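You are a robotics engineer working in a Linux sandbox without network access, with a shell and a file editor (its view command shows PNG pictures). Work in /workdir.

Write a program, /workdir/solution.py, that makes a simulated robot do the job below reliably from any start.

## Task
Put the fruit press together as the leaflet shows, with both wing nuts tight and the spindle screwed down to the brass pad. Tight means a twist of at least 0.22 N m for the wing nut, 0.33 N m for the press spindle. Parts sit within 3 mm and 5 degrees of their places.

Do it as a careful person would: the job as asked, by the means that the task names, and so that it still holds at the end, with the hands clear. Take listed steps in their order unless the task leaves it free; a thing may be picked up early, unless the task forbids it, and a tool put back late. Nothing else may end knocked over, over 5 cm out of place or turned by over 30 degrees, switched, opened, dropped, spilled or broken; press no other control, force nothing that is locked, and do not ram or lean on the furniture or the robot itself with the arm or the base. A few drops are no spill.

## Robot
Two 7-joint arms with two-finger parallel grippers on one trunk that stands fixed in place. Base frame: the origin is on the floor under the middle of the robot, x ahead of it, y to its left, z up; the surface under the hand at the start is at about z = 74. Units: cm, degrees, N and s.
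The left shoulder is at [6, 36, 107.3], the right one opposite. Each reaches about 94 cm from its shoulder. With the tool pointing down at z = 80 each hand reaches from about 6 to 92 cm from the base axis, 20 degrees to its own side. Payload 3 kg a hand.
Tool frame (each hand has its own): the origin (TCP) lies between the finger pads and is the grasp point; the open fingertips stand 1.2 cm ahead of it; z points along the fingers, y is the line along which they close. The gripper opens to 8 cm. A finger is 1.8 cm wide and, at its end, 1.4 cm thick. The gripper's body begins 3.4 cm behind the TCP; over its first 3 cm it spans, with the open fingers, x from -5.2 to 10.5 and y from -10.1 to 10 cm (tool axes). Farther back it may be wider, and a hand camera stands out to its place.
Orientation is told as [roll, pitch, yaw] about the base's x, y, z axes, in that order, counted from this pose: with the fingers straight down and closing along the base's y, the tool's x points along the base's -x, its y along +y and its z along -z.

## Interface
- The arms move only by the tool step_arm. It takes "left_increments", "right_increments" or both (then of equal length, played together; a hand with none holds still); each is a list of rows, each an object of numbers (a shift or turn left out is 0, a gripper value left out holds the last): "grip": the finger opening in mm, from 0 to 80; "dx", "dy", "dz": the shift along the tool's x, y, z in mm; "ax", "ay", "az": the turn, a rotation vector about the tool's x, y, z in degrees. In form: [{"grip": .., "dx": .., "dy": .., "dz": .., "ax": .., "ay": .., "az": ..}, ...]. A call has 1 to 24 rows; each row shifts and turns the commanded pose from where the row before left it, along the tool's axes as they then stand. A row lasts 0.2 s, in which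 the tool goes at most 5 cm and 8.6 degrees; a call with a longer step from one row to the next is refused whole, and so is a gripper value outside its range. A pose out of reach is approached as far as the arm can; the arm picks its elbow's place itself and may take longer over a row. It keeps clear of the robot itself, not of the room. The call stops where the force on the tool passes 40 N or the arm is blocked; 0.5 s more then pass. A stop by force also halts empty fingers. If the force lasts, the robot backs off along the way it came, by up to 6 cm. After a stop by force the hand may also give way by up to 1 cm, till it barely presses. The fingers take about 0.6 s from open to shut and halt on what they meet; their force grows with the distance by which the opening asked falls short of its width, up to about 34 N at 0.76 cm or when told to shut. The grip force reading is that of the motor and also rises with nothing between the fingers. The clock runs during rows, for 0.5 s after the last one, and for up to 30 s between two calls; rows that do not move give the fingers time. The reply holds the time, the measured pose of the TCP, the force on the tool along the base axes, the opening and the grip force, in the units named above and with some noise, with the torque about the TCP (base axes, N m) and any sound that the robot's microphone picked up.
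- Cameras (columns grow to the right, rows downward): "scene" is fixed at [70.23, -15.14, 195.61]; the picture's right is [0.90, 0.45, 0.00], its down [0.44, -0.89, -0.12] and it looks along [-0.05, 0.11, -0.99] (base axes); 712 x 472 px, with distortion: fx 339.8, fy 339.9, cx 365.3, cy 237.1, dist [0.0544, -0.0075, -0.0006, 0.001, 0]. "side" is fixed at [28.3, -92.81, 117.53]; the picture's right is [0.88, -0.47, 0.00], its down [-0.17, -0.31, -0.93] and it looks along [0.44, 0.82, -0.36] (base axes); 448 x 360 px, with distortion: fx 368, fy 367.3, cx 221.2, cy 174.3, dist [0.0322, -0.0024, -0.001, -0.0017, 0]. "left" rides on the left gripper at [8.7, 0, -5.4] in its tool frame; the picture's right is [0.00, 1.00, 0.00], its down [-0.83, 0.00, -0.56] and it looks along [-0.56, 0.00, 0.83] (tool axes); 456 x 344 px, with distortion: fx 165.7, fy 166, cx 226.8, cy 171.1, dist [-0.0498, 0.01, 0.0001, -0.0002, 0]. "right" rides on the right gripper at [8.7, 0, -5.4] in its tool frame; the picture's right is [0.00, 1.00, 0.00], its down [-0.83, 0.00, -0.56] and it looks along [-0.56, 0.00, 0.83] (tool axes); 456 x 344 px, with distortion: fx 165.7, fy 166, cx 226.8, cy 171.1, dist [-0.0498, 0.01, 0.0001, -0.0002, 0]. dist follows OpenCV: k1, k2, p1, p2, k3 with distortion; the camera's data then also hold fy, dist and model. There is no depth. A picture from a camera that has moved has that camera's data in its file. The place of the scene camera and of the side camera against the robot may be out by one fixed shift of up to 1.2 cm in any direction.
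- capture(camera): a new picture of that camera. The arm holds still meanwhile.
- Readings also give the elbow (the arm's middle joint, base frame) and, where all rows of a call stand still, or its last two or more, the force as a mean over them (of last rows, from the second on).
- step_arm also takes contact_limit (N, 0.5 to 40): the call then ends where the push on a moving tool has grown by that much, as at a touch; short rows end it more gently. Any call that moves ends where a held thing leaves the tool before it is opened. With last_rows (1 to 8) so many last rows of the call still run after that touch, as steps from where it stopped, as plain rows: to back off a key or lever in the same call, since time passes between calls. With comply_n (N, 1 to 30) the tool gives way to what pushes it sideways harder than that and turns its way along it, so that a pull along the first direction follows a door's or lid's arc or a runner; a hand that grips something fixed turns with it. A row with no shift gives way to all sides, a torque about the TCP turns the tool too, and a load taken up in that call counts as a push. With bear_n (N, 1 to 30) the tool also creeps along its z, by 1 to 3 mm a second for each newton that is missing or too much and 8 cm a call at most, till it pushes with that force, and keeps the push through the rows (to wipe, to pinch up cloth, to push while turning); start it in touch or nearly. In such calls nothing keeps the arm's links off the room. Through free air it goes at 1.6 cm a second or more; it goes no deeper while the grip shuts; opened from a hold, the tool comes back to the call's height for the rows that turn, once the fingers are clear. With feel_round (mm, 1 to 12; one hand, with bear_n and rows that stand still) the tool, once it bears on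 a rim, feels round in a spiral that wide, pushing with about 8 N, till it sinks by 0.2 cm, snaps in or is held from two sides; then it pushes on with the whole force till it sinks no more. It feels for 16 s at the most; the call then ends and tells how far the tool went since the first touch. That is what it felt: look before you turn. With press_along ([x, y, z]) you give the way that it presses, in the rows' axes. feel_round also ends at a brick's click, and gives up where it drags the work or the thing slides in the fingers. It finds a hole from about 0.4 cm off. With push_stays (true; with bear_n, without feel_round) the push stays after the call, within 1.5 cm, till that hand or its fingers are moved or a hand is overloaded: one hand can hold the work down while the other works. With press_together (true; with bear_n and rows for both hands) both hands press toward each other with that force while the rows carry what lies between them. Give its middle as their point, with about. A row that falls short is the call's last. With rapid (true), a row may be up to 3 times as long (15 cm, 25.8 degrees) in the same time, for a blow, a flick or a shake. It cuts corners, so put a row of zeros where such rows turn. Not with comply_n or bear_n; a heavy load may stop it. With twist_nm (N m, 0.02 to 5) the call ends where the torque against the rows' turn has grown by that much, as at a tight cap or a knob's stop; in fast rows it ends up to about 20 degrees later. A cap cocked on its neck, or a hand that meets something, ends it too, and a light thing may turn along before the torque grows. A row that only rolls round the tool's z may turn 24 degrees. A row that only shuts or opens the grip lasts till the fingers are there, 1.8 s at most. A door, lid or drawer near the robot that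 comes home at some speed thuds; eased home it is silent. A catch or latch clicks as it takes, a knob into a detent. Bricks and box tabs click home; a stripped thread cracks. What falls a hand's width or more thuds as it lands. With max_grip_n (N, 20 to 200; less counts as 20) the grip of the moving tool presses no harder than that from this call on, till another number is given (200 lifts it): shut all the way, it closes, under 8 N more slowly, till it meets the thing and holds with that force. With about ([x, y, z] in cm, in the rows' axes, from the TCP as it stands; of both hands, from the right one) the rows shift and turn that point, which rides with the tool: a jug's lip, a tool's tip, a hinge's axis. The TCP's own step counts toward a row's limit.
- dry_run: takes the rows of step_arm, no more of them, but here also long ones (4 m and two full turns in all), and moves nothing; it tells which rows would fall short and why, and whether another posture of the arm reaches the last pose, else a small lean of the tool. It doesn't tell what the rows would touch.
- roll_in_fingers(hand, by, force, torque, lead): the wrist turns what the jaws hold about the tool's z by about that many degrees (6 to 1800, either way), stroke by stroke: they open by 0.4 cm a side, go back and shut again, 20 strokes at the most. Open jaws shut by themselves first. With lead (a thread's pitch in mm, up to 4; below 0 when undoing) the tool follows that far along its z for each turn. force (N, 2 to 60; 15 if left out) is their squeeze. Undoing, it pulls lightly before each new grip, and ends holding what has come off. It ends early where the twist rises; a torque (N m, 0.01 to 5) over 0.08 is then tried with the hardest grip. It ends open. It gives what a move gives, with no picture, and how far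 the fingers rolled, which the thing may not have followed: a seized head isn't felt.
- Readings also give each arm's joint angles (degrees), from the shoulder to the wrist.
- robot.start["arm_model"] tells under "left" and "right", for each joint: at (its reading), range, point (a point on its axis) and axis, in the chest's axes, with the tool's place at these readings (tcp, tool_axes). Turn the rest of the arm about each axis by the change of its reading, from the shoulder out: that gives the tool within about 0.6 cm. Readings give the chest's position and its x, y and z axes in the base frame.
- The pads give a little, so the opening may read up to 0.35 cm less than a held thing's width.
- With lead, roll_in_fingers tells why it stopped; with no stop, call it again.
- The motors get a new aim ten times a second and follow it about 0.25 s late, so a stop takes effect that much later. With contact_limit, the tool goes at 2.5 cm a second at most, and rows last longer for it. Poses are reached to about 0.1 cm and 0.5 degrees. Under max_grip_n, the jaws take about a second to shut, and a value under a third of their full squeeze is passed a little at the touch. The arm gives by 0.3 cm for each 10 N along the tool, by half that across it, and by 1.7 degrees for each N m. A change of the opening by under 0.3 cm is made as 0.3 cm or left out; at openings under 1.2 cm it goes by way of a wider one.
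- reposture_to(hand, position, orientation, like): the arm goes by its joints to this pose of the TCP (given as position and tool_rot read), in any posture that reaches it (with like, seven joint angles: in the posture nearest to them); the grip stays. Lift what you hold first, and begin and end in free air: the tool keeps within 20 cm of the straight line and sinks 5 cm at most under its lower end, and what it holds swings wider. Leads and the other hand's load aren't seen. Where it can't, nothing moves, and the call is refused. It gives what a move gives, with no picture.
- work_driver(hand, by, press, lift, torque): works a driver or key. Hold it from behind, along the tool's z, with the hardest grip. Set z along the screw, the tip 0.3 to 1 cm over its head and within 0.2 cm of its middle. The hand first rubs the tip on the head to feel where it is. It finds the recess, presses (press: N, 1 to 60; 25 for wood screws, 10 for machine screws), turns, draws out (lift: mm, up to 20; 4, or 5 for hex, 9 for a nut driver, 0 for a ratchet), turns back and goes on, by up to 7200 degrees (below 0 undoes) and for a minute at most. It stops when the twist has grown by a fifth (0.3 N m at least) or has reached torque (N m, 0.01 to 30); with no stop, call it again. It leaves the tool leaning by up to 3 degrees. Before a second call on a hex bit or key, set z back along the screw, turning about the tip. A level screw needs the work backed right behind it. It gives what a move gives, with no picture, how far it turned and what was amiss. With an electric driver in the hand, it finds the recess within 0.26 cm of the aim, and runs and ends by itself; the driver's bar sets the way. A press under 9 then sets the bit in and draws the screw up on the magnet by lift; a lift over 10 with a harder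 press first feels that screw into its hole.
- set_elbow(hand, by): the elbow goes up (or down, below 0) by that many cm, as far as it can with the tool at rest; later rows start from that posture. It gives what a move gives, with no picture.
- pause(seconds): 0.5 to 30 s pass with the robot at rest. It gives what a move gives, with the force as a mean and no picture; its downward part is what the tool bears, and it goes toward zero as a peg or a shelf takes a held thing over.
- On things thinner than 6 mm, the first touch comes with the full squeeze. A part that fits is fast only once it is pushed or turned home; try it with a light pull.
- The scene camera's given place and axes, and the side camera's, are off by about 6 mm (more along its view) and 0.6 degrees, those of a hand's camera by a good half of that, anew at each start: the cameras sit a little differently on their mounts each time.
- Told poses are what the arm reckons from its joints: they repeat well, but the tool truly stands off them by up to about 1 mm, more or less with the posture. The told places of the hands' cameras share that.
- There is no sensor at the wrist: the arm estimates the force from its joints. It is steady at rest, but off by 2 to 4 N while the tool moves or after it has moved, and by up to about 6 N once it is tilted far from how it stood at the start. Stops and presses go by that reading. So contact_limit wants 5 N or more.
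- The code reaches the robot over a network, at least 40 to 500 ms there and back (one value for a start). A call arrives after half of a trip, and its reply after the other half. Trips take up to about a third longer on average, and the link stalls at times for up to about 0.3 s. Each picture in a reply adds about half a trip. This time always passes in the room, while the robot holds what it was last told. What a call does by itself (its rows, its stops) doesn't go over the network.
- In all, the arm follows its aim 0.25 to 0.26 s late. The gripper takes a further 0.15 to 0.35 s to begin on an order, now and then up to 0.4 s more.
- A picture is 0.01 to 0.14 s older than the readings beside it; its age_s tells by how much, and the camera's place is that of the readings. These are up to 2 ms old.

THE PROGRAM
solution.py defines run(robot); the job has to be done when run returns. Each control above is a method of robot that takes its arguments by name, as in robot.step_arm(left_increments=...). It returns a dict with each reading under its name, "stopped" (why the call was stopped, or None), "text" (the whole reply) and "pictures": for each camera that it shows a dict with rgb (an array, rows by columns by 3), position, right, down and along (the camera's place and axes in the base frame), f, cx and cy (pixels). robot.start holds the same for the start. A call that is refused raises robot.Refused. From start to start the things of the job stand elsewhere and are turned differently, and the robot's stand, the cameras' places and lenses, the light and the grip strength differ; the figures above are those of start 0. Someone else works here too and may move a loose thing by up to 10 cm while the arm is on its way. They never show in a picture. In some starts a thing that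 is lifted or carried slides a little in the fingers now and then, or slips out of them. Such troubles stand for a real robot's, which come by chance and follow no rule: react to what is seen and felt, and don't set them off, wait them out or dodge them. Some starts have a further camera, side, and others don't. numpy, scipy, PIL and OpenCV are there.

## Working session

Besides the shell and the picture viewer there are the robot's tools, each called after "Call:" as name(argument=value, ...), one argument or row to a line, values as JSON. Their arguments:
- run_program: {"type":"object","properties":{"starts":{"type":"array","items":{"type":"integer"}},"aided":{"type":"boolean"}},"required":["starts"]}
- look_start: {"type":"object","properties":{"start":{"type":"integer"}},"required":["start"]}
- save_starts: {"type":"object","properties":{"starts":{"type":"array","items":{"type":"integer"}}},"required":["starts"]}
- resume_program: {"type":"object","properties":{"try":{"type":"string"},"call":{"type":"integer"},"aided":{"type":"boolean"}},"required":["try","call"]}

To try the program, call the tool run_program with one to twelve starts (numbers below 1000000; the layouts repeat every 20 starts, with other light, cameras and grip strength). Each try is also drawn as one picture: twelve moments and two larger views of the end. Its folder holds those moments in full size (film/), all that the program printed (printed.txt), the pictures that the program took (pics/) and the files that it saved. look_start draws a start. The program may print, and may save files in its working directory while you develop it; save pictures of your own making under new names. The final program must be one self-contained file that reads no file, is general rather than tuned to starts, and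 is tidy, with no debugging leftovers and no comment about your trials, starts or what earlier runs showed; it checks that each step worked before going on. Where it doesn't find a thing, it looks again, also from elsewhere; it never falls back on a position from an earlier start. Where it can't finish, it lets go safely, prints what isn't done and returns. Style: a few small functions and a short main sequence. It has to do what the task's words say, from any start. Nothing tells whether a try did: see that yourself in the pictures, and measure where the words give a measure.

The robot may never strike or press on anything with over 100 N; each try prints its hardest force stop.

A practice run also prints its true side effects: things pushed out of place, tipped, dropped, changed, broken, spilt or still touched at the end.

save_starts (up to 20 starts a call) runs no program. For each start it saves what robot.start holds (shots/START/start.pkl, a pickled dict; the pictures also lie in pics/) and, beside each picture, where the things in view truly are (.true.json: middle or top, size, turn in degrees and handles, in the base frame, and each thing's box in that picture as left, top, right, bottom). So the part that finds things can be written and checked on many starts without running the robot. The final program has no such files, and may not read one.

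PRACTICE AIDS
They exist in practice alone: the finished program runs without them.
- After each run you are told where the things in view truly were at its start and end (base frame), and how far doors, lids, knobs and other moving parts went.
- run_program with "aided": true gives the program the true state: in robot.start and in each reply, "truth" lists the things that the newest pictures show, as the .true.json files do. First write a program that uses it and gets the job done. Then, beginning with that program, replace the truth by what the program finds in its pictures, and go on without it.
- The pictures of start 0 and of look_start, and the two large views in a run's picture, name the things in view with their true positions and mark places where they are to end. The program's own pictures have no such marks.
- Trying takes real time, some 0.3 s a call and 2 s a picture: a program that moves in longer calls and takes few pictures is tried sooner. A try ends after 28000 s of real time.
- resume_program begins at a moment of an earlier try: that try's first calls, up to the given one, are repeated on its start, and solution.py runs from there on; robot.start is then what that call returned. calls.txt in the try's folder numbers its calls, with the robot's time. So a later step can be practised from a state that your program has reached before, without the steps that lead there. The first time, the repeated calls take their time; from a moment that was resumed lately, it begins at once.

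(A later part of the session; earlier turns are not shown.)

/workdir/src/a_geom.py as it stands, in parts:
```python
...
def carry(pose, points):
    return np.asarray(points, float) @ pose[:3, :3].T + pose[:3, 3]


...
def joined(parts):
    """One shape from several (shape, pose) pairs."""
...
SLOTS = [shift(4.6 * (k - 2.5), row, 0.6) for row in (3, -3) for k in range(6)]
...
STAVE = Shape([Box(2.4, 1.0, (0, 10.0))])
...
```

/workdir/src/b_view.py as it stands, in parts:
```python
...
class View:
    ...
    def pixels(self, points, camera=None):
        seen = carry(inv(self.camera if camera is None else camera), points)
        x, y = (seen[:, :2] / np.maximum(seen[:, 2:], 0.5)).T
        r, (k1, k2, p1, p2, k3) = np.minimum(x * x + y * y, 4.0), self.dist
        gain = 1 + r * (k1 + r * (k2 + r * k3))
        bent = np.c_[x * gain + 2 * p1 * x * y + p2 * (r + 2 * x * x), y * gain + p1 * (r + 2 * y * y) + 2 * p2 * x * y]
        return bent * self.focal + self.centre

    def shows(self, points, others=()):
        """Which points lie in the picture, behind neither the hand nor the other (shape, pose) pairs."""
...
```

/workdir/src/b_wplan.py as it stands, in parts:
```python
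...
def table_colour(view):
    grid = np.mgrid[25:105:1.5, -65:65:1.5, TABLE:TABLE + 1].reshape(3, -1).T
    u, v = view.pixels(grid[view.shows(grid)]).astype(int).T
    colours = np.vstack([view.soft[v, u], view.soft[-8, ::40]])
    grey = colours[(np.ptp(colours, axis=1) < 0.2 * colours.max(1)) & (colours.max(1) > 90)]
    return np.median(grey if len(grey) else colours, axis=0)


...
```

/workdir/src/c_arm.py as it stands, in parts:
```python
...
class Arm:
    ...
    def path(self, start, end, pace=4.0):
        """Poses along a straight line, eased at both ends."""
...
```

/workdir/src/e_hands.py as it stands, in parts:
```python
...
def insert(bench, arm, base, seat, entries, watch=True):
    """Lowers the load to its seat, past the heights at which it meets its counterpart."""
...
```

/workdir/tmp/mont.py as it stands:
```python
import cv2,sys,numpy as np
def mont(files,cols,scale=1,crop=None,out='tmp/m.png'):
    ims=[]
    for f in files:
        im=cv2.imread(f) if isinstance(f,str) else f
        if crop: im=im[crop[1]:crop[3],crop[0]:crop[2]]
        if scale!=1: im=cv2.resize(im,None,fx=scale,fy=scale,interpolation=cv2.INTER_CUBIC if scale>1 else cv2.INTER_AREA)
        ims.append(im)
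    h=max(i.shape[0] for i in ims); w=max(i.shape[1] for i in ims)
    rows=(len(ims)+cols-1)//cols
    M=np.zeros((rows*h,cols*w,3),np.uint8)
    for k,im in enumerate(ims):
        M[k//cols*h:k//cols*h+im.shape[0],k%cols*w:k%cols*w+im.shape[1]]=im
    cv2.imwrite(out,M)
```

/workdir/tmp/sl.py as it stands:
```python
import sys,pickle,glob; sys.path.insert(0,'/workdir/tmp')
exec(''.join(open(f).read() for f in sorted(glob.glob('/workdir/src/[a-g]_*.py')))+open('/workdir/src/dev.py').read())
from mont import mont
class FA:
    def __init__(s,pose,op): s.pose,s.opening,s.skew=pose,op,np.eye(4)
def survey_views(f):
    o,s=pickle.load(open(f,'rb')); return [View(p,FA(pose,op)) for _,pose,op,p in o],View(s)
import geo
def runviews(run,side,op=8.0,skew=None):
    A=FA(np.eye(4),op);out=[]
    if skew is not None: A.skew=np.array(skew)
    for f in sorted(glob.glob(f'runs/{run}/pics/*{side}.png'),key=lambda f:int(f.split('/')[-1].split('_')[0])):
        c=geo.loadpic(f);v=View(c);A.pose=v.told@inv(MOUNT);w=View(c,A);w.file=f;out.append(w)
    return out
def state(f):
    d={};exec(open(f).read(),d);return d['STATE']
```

View /workdir/tmp/o.png

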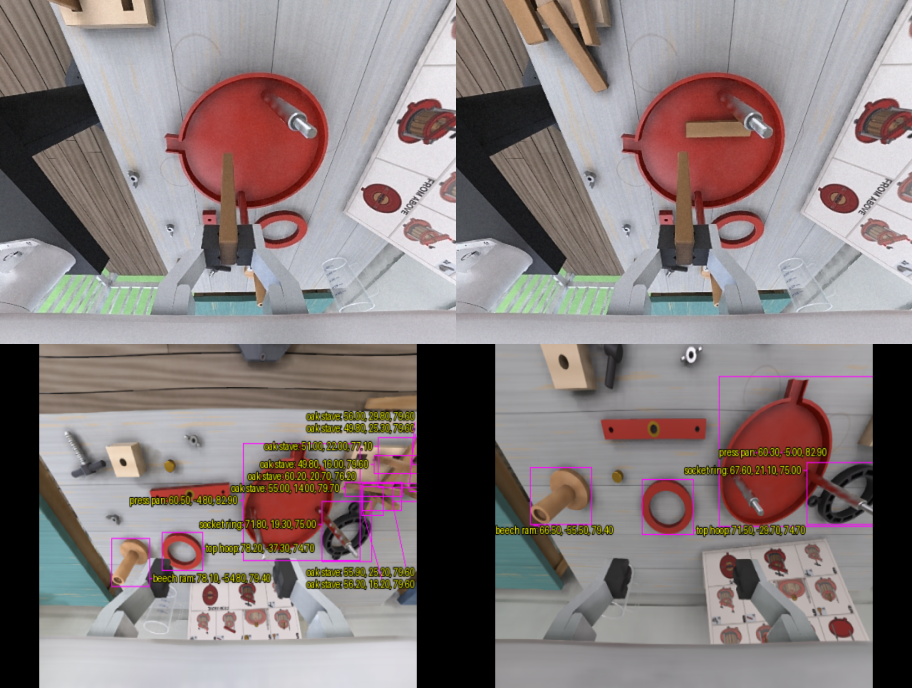

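```bash
cd /workdir && cp -r src src_025 && grep "stands" runs/025_start2/printed.txt | cut -c1-70 | head -13 && python3 - <<'E'
import sys;sys.path.insert(0,'tmp')
from sl import *
for run in ('025_start2','025_start0','025_start1','025_start3'):
    st=state(sorted(glob.glob(f'runs/{run}/state_*'))[3]);V=runviews(run,'left',8,st['arms'][0][0])[:3]
    rack=np.array(st['things'][2][1]);out=[]
    for name,P in (('oak',np.vstack([carry(rack@s,[(x,0,10) for x in(-.5,0,.5)]+[(0,y,z) for y in(-.5,.5) for z in (4,6,8)]) for s in SLOTS])),('rack',carry(rack,[(x,y,2.6) for x in range(-13,14) for y in(-4.4,-1,0,1,4.4)]))):
        C=[]
        for v in V:
            ok=v.shows(P,[(joined([(STAVE,s) for s in SLOTS]),rack)] if name=='rack' else [])
            u,w=v.pixels(P[ok]).round().astype(int).T;C.append(np.log((v.soft[w,u]+8)/(table_colour(v)+8)))
        r,g,b=np.vstack(C).T
        print(run,name,len(r),*[f'{n} {np.percentile(x,[10,50,90])}' for n,x in(('r',r),('r-g',r-g),('g-b',g-b))])
E
```

```text
  stands [-0.01 -0.01  0.01 -0.1   0.1   0.63] 0.97
  stands [ 0.03  0.06 -0.24 -0.06  0.27  0.2 ] 1.0
  stands [-0.11 -0.02 -0.23 -0.09  0.42  1.29] 0.85
  stands [-0.04 -0.02 -0.13  0.19 -0.3   1.37] 0.96
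  stands [-0.15  0.01 -0.32  0.96  0.46  0.18] 0.97
  stands [-0.02  0.05 -0.02  0.05 -0.83  0.73] 0.96
  stands [-0.07 -0.04 -0.18 -0.58 -0.29  0.72] 0.98
  stands [-0.11 -0.03 -0.13  0.08  0.56  1.16] 0.79
  stands [ 0.19 -0.01 -0.26  0.28 -0.67  0.17] 0.97
  stands [-0.18 -0.06 -0.36 -0.45 -1.11  0.72] 0.99
  stands [-0.05 -0.05 -0.09 -0.11 -0.17 -0.64] 0.99
  stands [-0.11  0.03 -0.32  0.05 -0.24  0.69] 0.99
  stands [-0.03 -0.05 -0.22 -0.31 -0.45  0.24] 0.91
025_start2 oak 158 r [-0.48 -0.05  0.08] r-g [0.13 0.21 0.27] g-b [0.13 0.22 0.32]
025_start2 rack 161 r [-0.3  -0.08  0.06] r-g [0.12 0.14 0.16] g-b [0.14 0.15 0.17]
025_start0 oak 312 r [-0.46 -0.21  0.06] r-g [0.19 0.24 0.28] g-b [0.21 0.29 0.35]
025_start0 rack 224 r [-0.25  0.01  0.12] r-g [0.12 0.14 0.15] g-b [0.13 0.15 0.19]
025_start1 oak 270 r [-0.4  -0.11  0.03] r-g [0.14 0.21 0.25] g-b [0.14 0.24 0.3 ]
025_start1 rack 294 r [-0.1   0.07  0.18] r-g [0.12 0.13 0.15] g-b [0.13 0.14 0.17]
025_start3 oak 310 r [-0.49 -0.23 -0.01] r-g [0.15 0.23 0.28] g-b [0.18 0.27 0.34]
025_start3 rack 214 r [-0.27  0.01  0.12] r-g [0.12 0.14 0.16] g-b [0.13 0.17 0.19]
```

```bash
cd /workdir; ls; wc -l src/*; nproc; cat build.sh; cat src/a_geom.py src/b_view.py
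```

```text
__pycache__
build.sh
pics
runs
shots
solution.py
src
src_025
start0
tmp
  261 src/a_geom.py
  124 src/b_view.py
  107 src/b_wplan.py
  121 src/c_arm.py
  240 src/d_bench.py
   39 src/dev.py
  207 src/e_hands.py
   80 src/f_screw.py
  156 src/g_job.py
 1335 total
2
#!/bin/bash
# usage: build.sh [state] exp.py
cd /workdir; cat src/[a-g]_*.py src/dev.py "$@" > solution.py; python3 -m py_compile solution.py
import copy
import functools
import heapq
import itertools

import cv2
import numpy as np
from scipy.ndimage import map_coordinates
from scipy.spatial import cKDTree
from scipy.spatial.transform import Rotation


# ---------------------------------------------------------------- poses (cm, degrees)

def frame(at=(0, 0, 0), yaw=0.0, pitch=0.0, roll=0.0):
    pose = np.eye(4)
    pose[:3, :3] = Rotation.from_euler("xyz", [roll, pitch, yaw], degrees=True).as_matrix()
    pose[:3, 3] = at
    return pose


def shift(x=0.0, y=0.0, z=0.0):
    pose = np.eye(4)
    pose[:3, 3] = x, y, z
    return pose


def nudge(six):
    """The pose that a shift and a rotation vector describe."""
    pose = shift(*six[:3])
    pose[:3, :3] = cv2.Rodrigues(np.radians(np.array(six[3:6], float)))[0]
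    return pose


def up(pose, height):
    return shift(z=height) @ pose


def offset(a, b):
    """Shift and rotation vector from pose a to pose b, in the axes of a."""
    step = inv(a) @ b
    return np.r_[step[:3, 3], Rotation.from_matrix(step[:3, :3]).as_rotvec(degrees=True)]


def carry(pose, points):
    return np.asarray(points, float) @ pose[:3, :3].T + pose[:3, 3]


def heading(pose):
    return np.degrees(np.arctan2(pose[1, 0], pose[0, 0]))


def lean(pose):
    return np.degrees(np.arccos(np.clip(pose[2, 2], -1, 1)))


def level(pose):
    return frame(pose[:3, 3], heading(pose))


def apart(a, b):
    return norm(a[:3, 3] - b[:3, 3])


def wrap(angle, period=360.0):
    return (angle + period / 2) % period - period / 2


def polar(radius, angle, z=0.0):
    return np.array([radius * np.cos(np.radians(angle)), radius * np.sin(np.radians(angle)), z])


inv, norm = np.linalg.inv, np.linalg.norm
DOWN = np.diag([-1.0, 1.0, -1.0, 1.0])


def tool(at, yaw=0.0, pitch=0.0):
    """A hand that points down; a positive pitch raises its camera."""
    return frame(at, yaw, pitch) @ DOWN


# ---------------------------------------------------------------- solids

def line(a, b, gap=0.3):
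    """Points and directions along a straight edge, clear of its ends."""
    length = norm(np.subtract(b, a))
    trim = min(0.25, 0.3 * length) / length
    along = np.linspace(trim, 1 - trim, max(3, int(length / gap)))[:, None]
    return np.hstack([a + along * np.subtract(b, a), np.subtract(b, a) / length + 0 * along])


def circle(radius, at=(0, 0, 0), gap=0.3):
    angle = np.linspace(0, 2 * np.pi, max(20, int(2 * np.pi * radius / gap)), endpoint=False)
    c, s = np.cos(angle), np.sin(angle)
    return np.c_[at + radius * np.c_[c, s, 0 * c], -s, c, 0 * c]


def rectangle(x, y, pose):
    corners = carry(pose, np.array([(-1, -1, 0), (1, -1, 0), (1, 1, 0), (-1, 1, 0)]) * [x / 2, y / 2, 0])
    return np.vstack([line(corners[k - 1], corners[k]) for k in range(4)])


def slab(start, way, half):
    """Where rays enter and leave the layers between -half and half."""
    way = np.where(abs(way) < 1e-9, 1e-9, way)
    a, b = (-half - start) / way, (half - start) / way
    return np.minimum(a, b), np.maximum(a, b)


def outside(excess):
    return norm(np.maximum(excess, 0), axis=1) + np.minimum(excess.max(1), 0)


class Box:
    def __init__(self, x, y, z, pose=np.eye(4)):
        spans = np.sort(np.array([s if np.ndim(s) else (-s / 2, s / 2) for s in (x, y, z)], float))
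        self.pose = pose @ shift(*spans.mean(1))
        self.back = inv(self.pose)
        self.half = np.diff(spans)[:, 0] / 2

    def skin(self):
        axes = [np.linspace(-h, h, 2 + int(2 * h / 0.9)) for h in self.half]
        grid = np.stack(np.meshgrid(*axes), -1).reshape(-1, 3)
        return grid[(abs(grid) > self.half - 1e-6).any(1)]

    def distance(self, points):
        return outside(abs(points) - self.half)

    def hides(self, points, eye, grow):
        enter, leave = slab(points, eye - points, self.half + grow)
        return np.maximum(enter.max(1), 0) < np.minimum(leave.min(1), 1)

    def outline(self, eye):
        edges = [np.zeros((0, 6))]
        for k, a, b in itertools.product(range(3), (-1, 1), (-1, 1)):
            i, j = (k + 1) % 3, (k + 2) % 3
            if (a * eye[i] > self.half[i]) != (b * eye[j] > self.half[j]):
                ends = np.tile(self.half, (2, 1))
                ends[:, i], ends[:, j], ends[0, k] = a * self.half[i], b * self.half[j], -self.half[k]
                edges.append(line(*ends))
        return np.vstack(edges)


class Tube:
    def __init__(self, radius, z, bore=0.0, pose=np.eye(4)):
        self.pose = pose @ shift(z=np.mean(z))
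        self.back = inv(self.pose)
        self.radius, self.bore, self.half = radius, bore, (z[1] - z[0]) / 2

    def skin(self):
        levels = np.linspace(-self.half, self.half, 2 + int(2 * self.half / 0.9))
        return np.vstack([circle(r, (0, 0, z), 0.9)[:, :3] for z in levels for r in {self.radius, self.bore or self.radius}])

    def distance(self, points):
        r = norm(points[:, :2], axis=1)
        radial = np.maximum(r - self.radius, self.bore - r) if self.bore else r - self.radius
        return outside(np.c_[radial, abs(points[:, 2]) - self.half])

    def hides(self, points, eye, grow):
        way = eye - points
        a = (way[:, :2] ** 2).sum(1) + 1e-12
        middle = -(points[:, :2] * way[:, :2]).sum(1) / a
        miss = ((points[:, :2] + middle[:, None] * way[:, :2]) ** 2).sum(1)
        outer, inner = (np.sqrt(np.maximum(max(r, 0) ** 2 - miss, 0) / a) for r in (self.radius + grow, self.bore - grow))
        enter, leave = slab(points[:, 2], way[:, 2], self.half + grow)
        enter, leave = np.maximum(np.maximum(enter, 0), middle - outer), np.minimum(np.minimum(leave, 1), middle + outer)
        return (enter < leave) & ~((enter > middle - inner) & (leave < middle + inner))

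    def outline(self, eye):
        edges = [np.zeros((0, 6))]
        for end, (radius, side) in itertools.product((-1, 1), ((self.radius, 1), (self.bore, -1))):
            if radius:
                rim = circle(radius, (0, 0, end * self.half))
                wall_seen = side * ((eye - rim[:, :3])[:, :2] * rim[:, :2]).sum(1) > 0
                edges.append(rim[wall_seen != (end * eye[2] > self.half)])
        if norm(eye[:2]) > self.radius:
            for side in (-1, 1):
                angle = np.degrees(np.arctan2(eye[1], eye[0]) + side * np.arccos(self.radius / norm(eye[:2])))
                edges.append(line(polar(self.radius, angle, -self.half), polar(self.radius, angle, self.half)))
        return np.vstack(edges)


class Shape:
    """Solids, and the rims of the dark holes in their upper faces."""

    def __init__(self, solids, holes=(), drawn=None):
        self.solids, self.drawn = solids, solids[:drawn]
        self.holes = np.vstack([np.zeros((0, 6)), *holes])
        self.skin = np.vstack([carry(s.pose, s.skin()) for s in solids])
        self.low, self.high = self.skin.min(0), self.skin.max(0)

    def distance(self, points):
        return np.min([s.distance(carry(s.back, points)) for s in self.solids], axis=0)

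    def hides(self, points, eye, grow):
        return np.any([s.hides(carry(s.back, points), carry(s.back, eye), grow) for s in self.solids], axis=0)

    def edges(self, eye):
        """The edges seen from an eye: rows of point, direction and a flag for the rim of a hole."""
        facing = eye[2] - self.holes[:, 2] > 0.15 * norm(eye - self.holes[:, :3], axis=1)
        rows = [np.c_[self.holes, np.ones(len(self.holes))][facing]]
        for solid in self.drawn:
            edge = solid.outline(carry(solid.back, eye))
            rows.append(np.c_[carry(solid.pose, edge[:, :3]), edge[:, 3:] @ solid.pose[:3, :3].T, np.zeros(len(edge))])
        rows = np.vstack(rows)
        return rows[~self.hides(rows[:, :3], eye, -0.02)]


def joined(parts):
    """One shape from several (shape, pose) pairs."""
    solids, holes = [], []
    for shape, pose in parts:
        holes.append(np.c_[carry(pose, shape.holes[:, :3]), shape.holes[:, 3:] @ pose[:3, :3].T])
        for solid in map(copy.copy, shape.drawn):
            solid.pose, solid.back = pose @ solid.pose, inv(pose @ solid.pose)
            solids.append(solid)
    return Shape(solids, holes)


# ---------------------------------------------------------------- the parts, each with its origin under its middle

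TABLE = 74.0
ROD, FLOOR, SHOULDER, ROD_TOP = 9.2, 3.0, 15.2, 17.8
RODS = [shift(x=side * ROD) for side in (1, -1)]
SOCKETS = [frame(polar(6.0, angle, 0.4), angle - 90) for angle in range(15, 360, 30)]
SLOTS = [shift(4.6 * (k - 2.5), row, 0.6) for row in (3, -3) for k in range(6)]
ACROSS = frame(roll=90)

PAN = Shape([Tube(11.97, (2.5, 4.38), 11.5)]
            + [Tube(0.7, (FLOOR + 3, SHOULDER), pose=rod) for rod in RODS]
            + [Tube(0.4, (SHOULDER, ROD_TOP), pose=rod) for rod in RODS]
            + [Tube(0.7, (FLOOR, FLOOR + 3), pose=rod) for rod in RODS] + [Tube(11.5, (2.4, FLOOR))], drawn=5)
RIM, POSTS = Shape(PAN.solids[:1]), Shape(PAN.solids[1:5])
TIPS = Shape([Tube(0.76, (SHOULDER - 0.11, SHOULDER - 0.1), pose=rod) for rod in RODS] + PAN.solids[3:5], drawn=2)
RING = Shape([Tube(7.24, (0, 2.0), 5.08)] + [Tube(1.4, (0, 0.8), 0.8, rod) for rod in RODS],
             [rectangle(2.48, 1.08, socket @ shift(z=1.6)) for socket in SOCKETS])
RACK = Shape([Box(27.9, 10.0, (0, 2.6))])
STAVE = Shape([Box(2.4, 1.0, (0, 10.0))])
HOOP = Shape([Tube(7.14, (0, 1.43), 5.05)])
RAM = Shape([Tube(4.81, (0, 1.78)), Tube(1.9, (1.8, 10.8))], [circle(1.24, (0, 0, 10.8), 0.2)])
PAD = Shape([Tube(1.16, (0, 1.58))])
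BAR = Shape([Box(22.0, 3.2, (0, 1.6))],
            [circle(0.7, (0, 0, 1.6), 0.15)] + [circle(0.47, (side * ROD, 0, 1.6)) for side in (1, -1)])
NUT = Shape([Tube(0.9, (0, 1.2))] + [Box((side * 0.9, side * 2.0), 0.4, (0.3, 2.05)) for side in (1, -1)],
            [circle(0.41, (0, 0, 1.2))], drawn=0)
BLOCK = Shape([Box(6.0, 6.0, (0, 3.6))], [circle(0.8, (0, 0, 3.6), 0.15)])
SPINDLE = Shape([Tube(0.72, (-4.93, 4.93), pose=shift(z=7.55) @ ACROSS), Tube(1.19, (6.5, 8.57)), Tube(0.66, (0.6, 6.5)),
                 Tube(0.5, (0, 0.6))])
LYING = frame((7.52, 0, 0.59), pitch=-84.8)
LEAFLET = Shape([Box((0, 1), 42, (0, 33), frame(pitch=28)), Box((0, 16), 42, (0, 0.5))])

PALM = Shape([Box(4.4, 20.4, (-7, -3.4)), Box(6.4, 20.4, (-11.5, -7)), Box((-5.2, -2), 3.2, (-8.6, -4.2)),
              Box((7.8, 11.3), 2.8, (-8.2, -4.2)), Box((2, 8), 1.2, (-9.5, -6.5)), Tube(4.5, (-22, -11.5)),
              Box((-2, 7), (-9, 0), (-16, -11.5))])


@functools.lru_cache
def fingers(opening):
    layers = ((1.8, 0, 1.4, -0.7, 1.2), (2.1, 0.6, 2.2, -1.9, -0.7), (2.1, 0.6, 2.7, -3.5, -1.9))
    return Shape([Box(width, (side * (opening / 2 + inner), side * (opening / 2 + outer)), (back, front))
                  for side in (1, -1) for width, inner, outer, back, front in layers])


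# ---------------------------------------------------------------- pictures

MOUNT = np.array([[0, -0.8273, -0.5618, 8.65], [1, 0, 0, 0], [0, -0.5618, 0.8273, -5.35], [0, 0, 0, 1.0]])


class View:
    """One picture, with the camera that took it."""

    def __init__(self, picture, arm=None):
        self.arm, self.told = arm, np.eye(4)
        axes = np.array([picture[key] for key in ("right", "down", "along")], float).T
        self.told[:3, :3], self.told[:3, 3] = Rotation.from_matrix(axes).as_matrix(), picture["position"]
        self.focal = np.array([picture["f"], picture.get("fy", picture["f"])])
        self.centre = np.array([picture["cx"], picture["cy"]])
        self.dist = np.array(picture.get("dist", np.zeros(5)), float)
        self.rgb = np.asarray(picture["rgb"], np.float32)
        self.soft = cv2.GaussianBlur(self.rgb, (0, 0), 0.5)
        self.light = cv2.GaussianBlur((self.rgb / 255) ** 2.2, (0, 0), 0.5)
        self.hand = arm.pose.copy() if arm else None
        self.jaws = fingers(arm.opening) if arm else None

    @property
    def camera(self):
        return self.told @ self.arm.skew if self.arm else self.told

    def pixels(self, points, camera=None):
        seen = carry(inv(self.camera if camera is None else camera), points)
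        x, y = (seen[:, :2] / np.maximum(seen[:, 2:], 0.5)).T
        r, (k1, k2, p1, p2, k3) = np.minimum(x * x + y * y, 4.0), self.dist
        gain = 1 + r * (k1 + r * (k2 + r * k3))
        bent = np.c_[x * gain + 2 * p1 * x * y + p2 * (r + 2 * x * x), y * gain + p1 * (r + 2 * y * y) + 2 * p2 * x * y]
        return bent * self.focal + self.centre

    def shows(self, points, others=()):
        """Which points lie in the picture, behind neither the hand nor the other (shape, pose) pairs."""
        eye, pixels = self.camera[:3, 3], self.pixels(points)
        shown = ((pixels > 4) & (pixels < np.array(self.rgb.shape[1::-1]) - 5)).all(1)
        shown &= carry(inv(self.camera), points)[:, 2] > 1
        if self.arm:
            way = carry(inv(self.hand), points) - carry(inv(self.hand), eye)
            shown &= way[:, 2] > -0.36 * way[:, 0]
            others = [*others, (self.jaws, self.hand)]
        for shape, pose in others:
            shown &= ~shape.hides(carry(inv(pose), points), carry(inv(pose), eye), 0.15)
        return shown

    def profiles(self, image, pixels, normals, steps):
        side = np.c_[-normals[:, 1], normals[:, 0]]
        spots = (pixels[:, None, None] + steps[:, None, None] * normals[:, None, None]
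                 + np.array([-0.8, 0, 0.8])[:, None] * side[:, None, None])
        return np.stack([map_coordinates(image[..., k], [spots[..., 1], spots[..., 0]], order=1, mode="nearest").mean(2)
                         for k in range(3)], -1)

    def snap(self, pixels, normals, dark, reach):
        """How far along its normal each point's nearest clear edge lies, and how strong it is."""
        steps = np.arange(-reach - 1.25, reach + 1.3, 0.25)
        profile = self.profiles(self.soft, pixels, normals, steps)
        change = profile[:, 6:] - profile[:, :-6]
        bright = (profile[:, 6:] + profile[:, :-6]).mean(2) / 2
        slope = np.where(dark[:, None], change.sum(2) / np.sqrt(3), norm(change, axis=2)) * np.sqrt(100 / (bright + 20))
        peak = (slope[:, 1:-1] >= slope[:, :-2]) & (slope[:, 1:-1] >= slope[:, 2:])
        score = np.where(peak, slope[:, 1:-1] * np.exp(-0.5 * (steps[4:-4] / reach) ** 2), 0)
        found = steps[4:-4][score.argmax(1)]
        steps = np.arange(-1.75, 1.8, 0.25)
        profile = self.profiles(self.light, pixels + found[:, None] * normals, normals, steps)
        slope = (np.diff(profile, axis=1) * (profile[:, -4] - profile[:, 3])[:, None]).sum(2)
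        slope = np.maximum(slope - 0.3 * slope.max(1, keepdims=True), 0) + 1e-12
        return found + slope @ (steps[1:] - 0.125) / slope.sum(1), score.max(1)

    def match(self, shape, pose, reach, others):
        """The shape's visible edge points, their normals in the picture, and where and how clearly they show."""
        edges = shape.edges(carry(inv(pose), self.camera[:3, 3]))
        edges = edges[self.shows(carry(pose, edges[:, :3]), others)]
        pixels = self.pixels(carry(pose, edges[:, :3]))
        along = self.pixels(carry(pose, edges[:, :3] + 0.01 * edges[:, 3:6])) - pixels
        normals = np.c_[-along[:, 1], along[:, 0]] / norm(along, axis=1)[:, None]
        found, strength = self.snap(pixels, normals, edges[:, 6] > 0, reach)
        weight = np.clip((strength - 6) / 20, 0, 1) * np.where(edges[:, 6] > 0, 1.5, 1.0)
        return edges[:, :3], normals, pixels + found[:, None] * normals, weight


def solve(misfit, weight, start, spread, tolerance):
    """Robust Gauss-Newton steps, with the unknowns drawn toward zero within their spread."""
    x, free = start.copy(), np.flatnonzero(spread)
    error = misfit(x)
    slope = np.stack([(misfit(x + 1e-3 * np.eye(len(x))[k]) - error) / 1e-3 for k in free], 1)
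    for widen in (3, 2, 1, 1, 1):
        now = error + slope @ (x - start)[free]
        trust = weight / (1 + (now / (tolerance * widen)) ** 2) / (2.5 * tolerance) ** 2
        stiffness = slope.T * trust @ slope + np.diag(spread[free] ** -2.0)
        x[free] -= np.linalg.solve(stiffness, slope.T @ (trust * now) + x[free] / spread[free] ** 2)
    return x


STANDING = (1.5, 1.5, 0.04, 0, 0, 10)
SKEW = (0.4, 0.4, 0.4, 0.5, 0.5, 0.5)


def fit(shape, guess, views, spread=STANDING, reach=5, others=(), calibrate=False, pivot=None):
    """The pose at which the shape's edges meet those in the views, and the share of them that does.
    The spread counts in the axes of the pivot. With calibrate, the camera's error on its mount is found as well."""
    arm, x = views[0].arm, np.zeros(12)
    pivot = guess if pivot is None else pivot
    rest = inv(pivot) @ guess
    spread = np.r_[spread, np.multiply(SKEW, calibrate)].astype(float)
    if calibrate:
        x[6:] = offset(np.eye(4), arm.skew)
    for radius in [*np.geomspace(reach, 1.5, 2 + int(reach / 1.3)), 1.5]:
        matches = [view.match(shape, pivot @ nudge(x) @ rest, radius, others) for view in views]
        weight = np.concatenate([match[3] for match in matches])
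        if (weight > 0).sum() < 8:
            return guess, 0.0

        def misfit(x):
            pose, skew = pivot @ nudge(x) @ rest, nudge(x[6:])
            return np.concatenate([((view.pixels(carry(pose, points), view.told @ skew if calibrate else None) - found) * normals).sum(1)
                                   for view, (points, normals, found, _) in zip(views, matches)])

        x = solve(misfit, weight, x, spread, max(0.25, radius / 5))
        if calibrate:
            arm.skew = nudge(x[6:])
    return pivot @ nudge(x) @ rest, np.mean((abs(misfit(x)) < 0.8) & (weight > 0.1))
```

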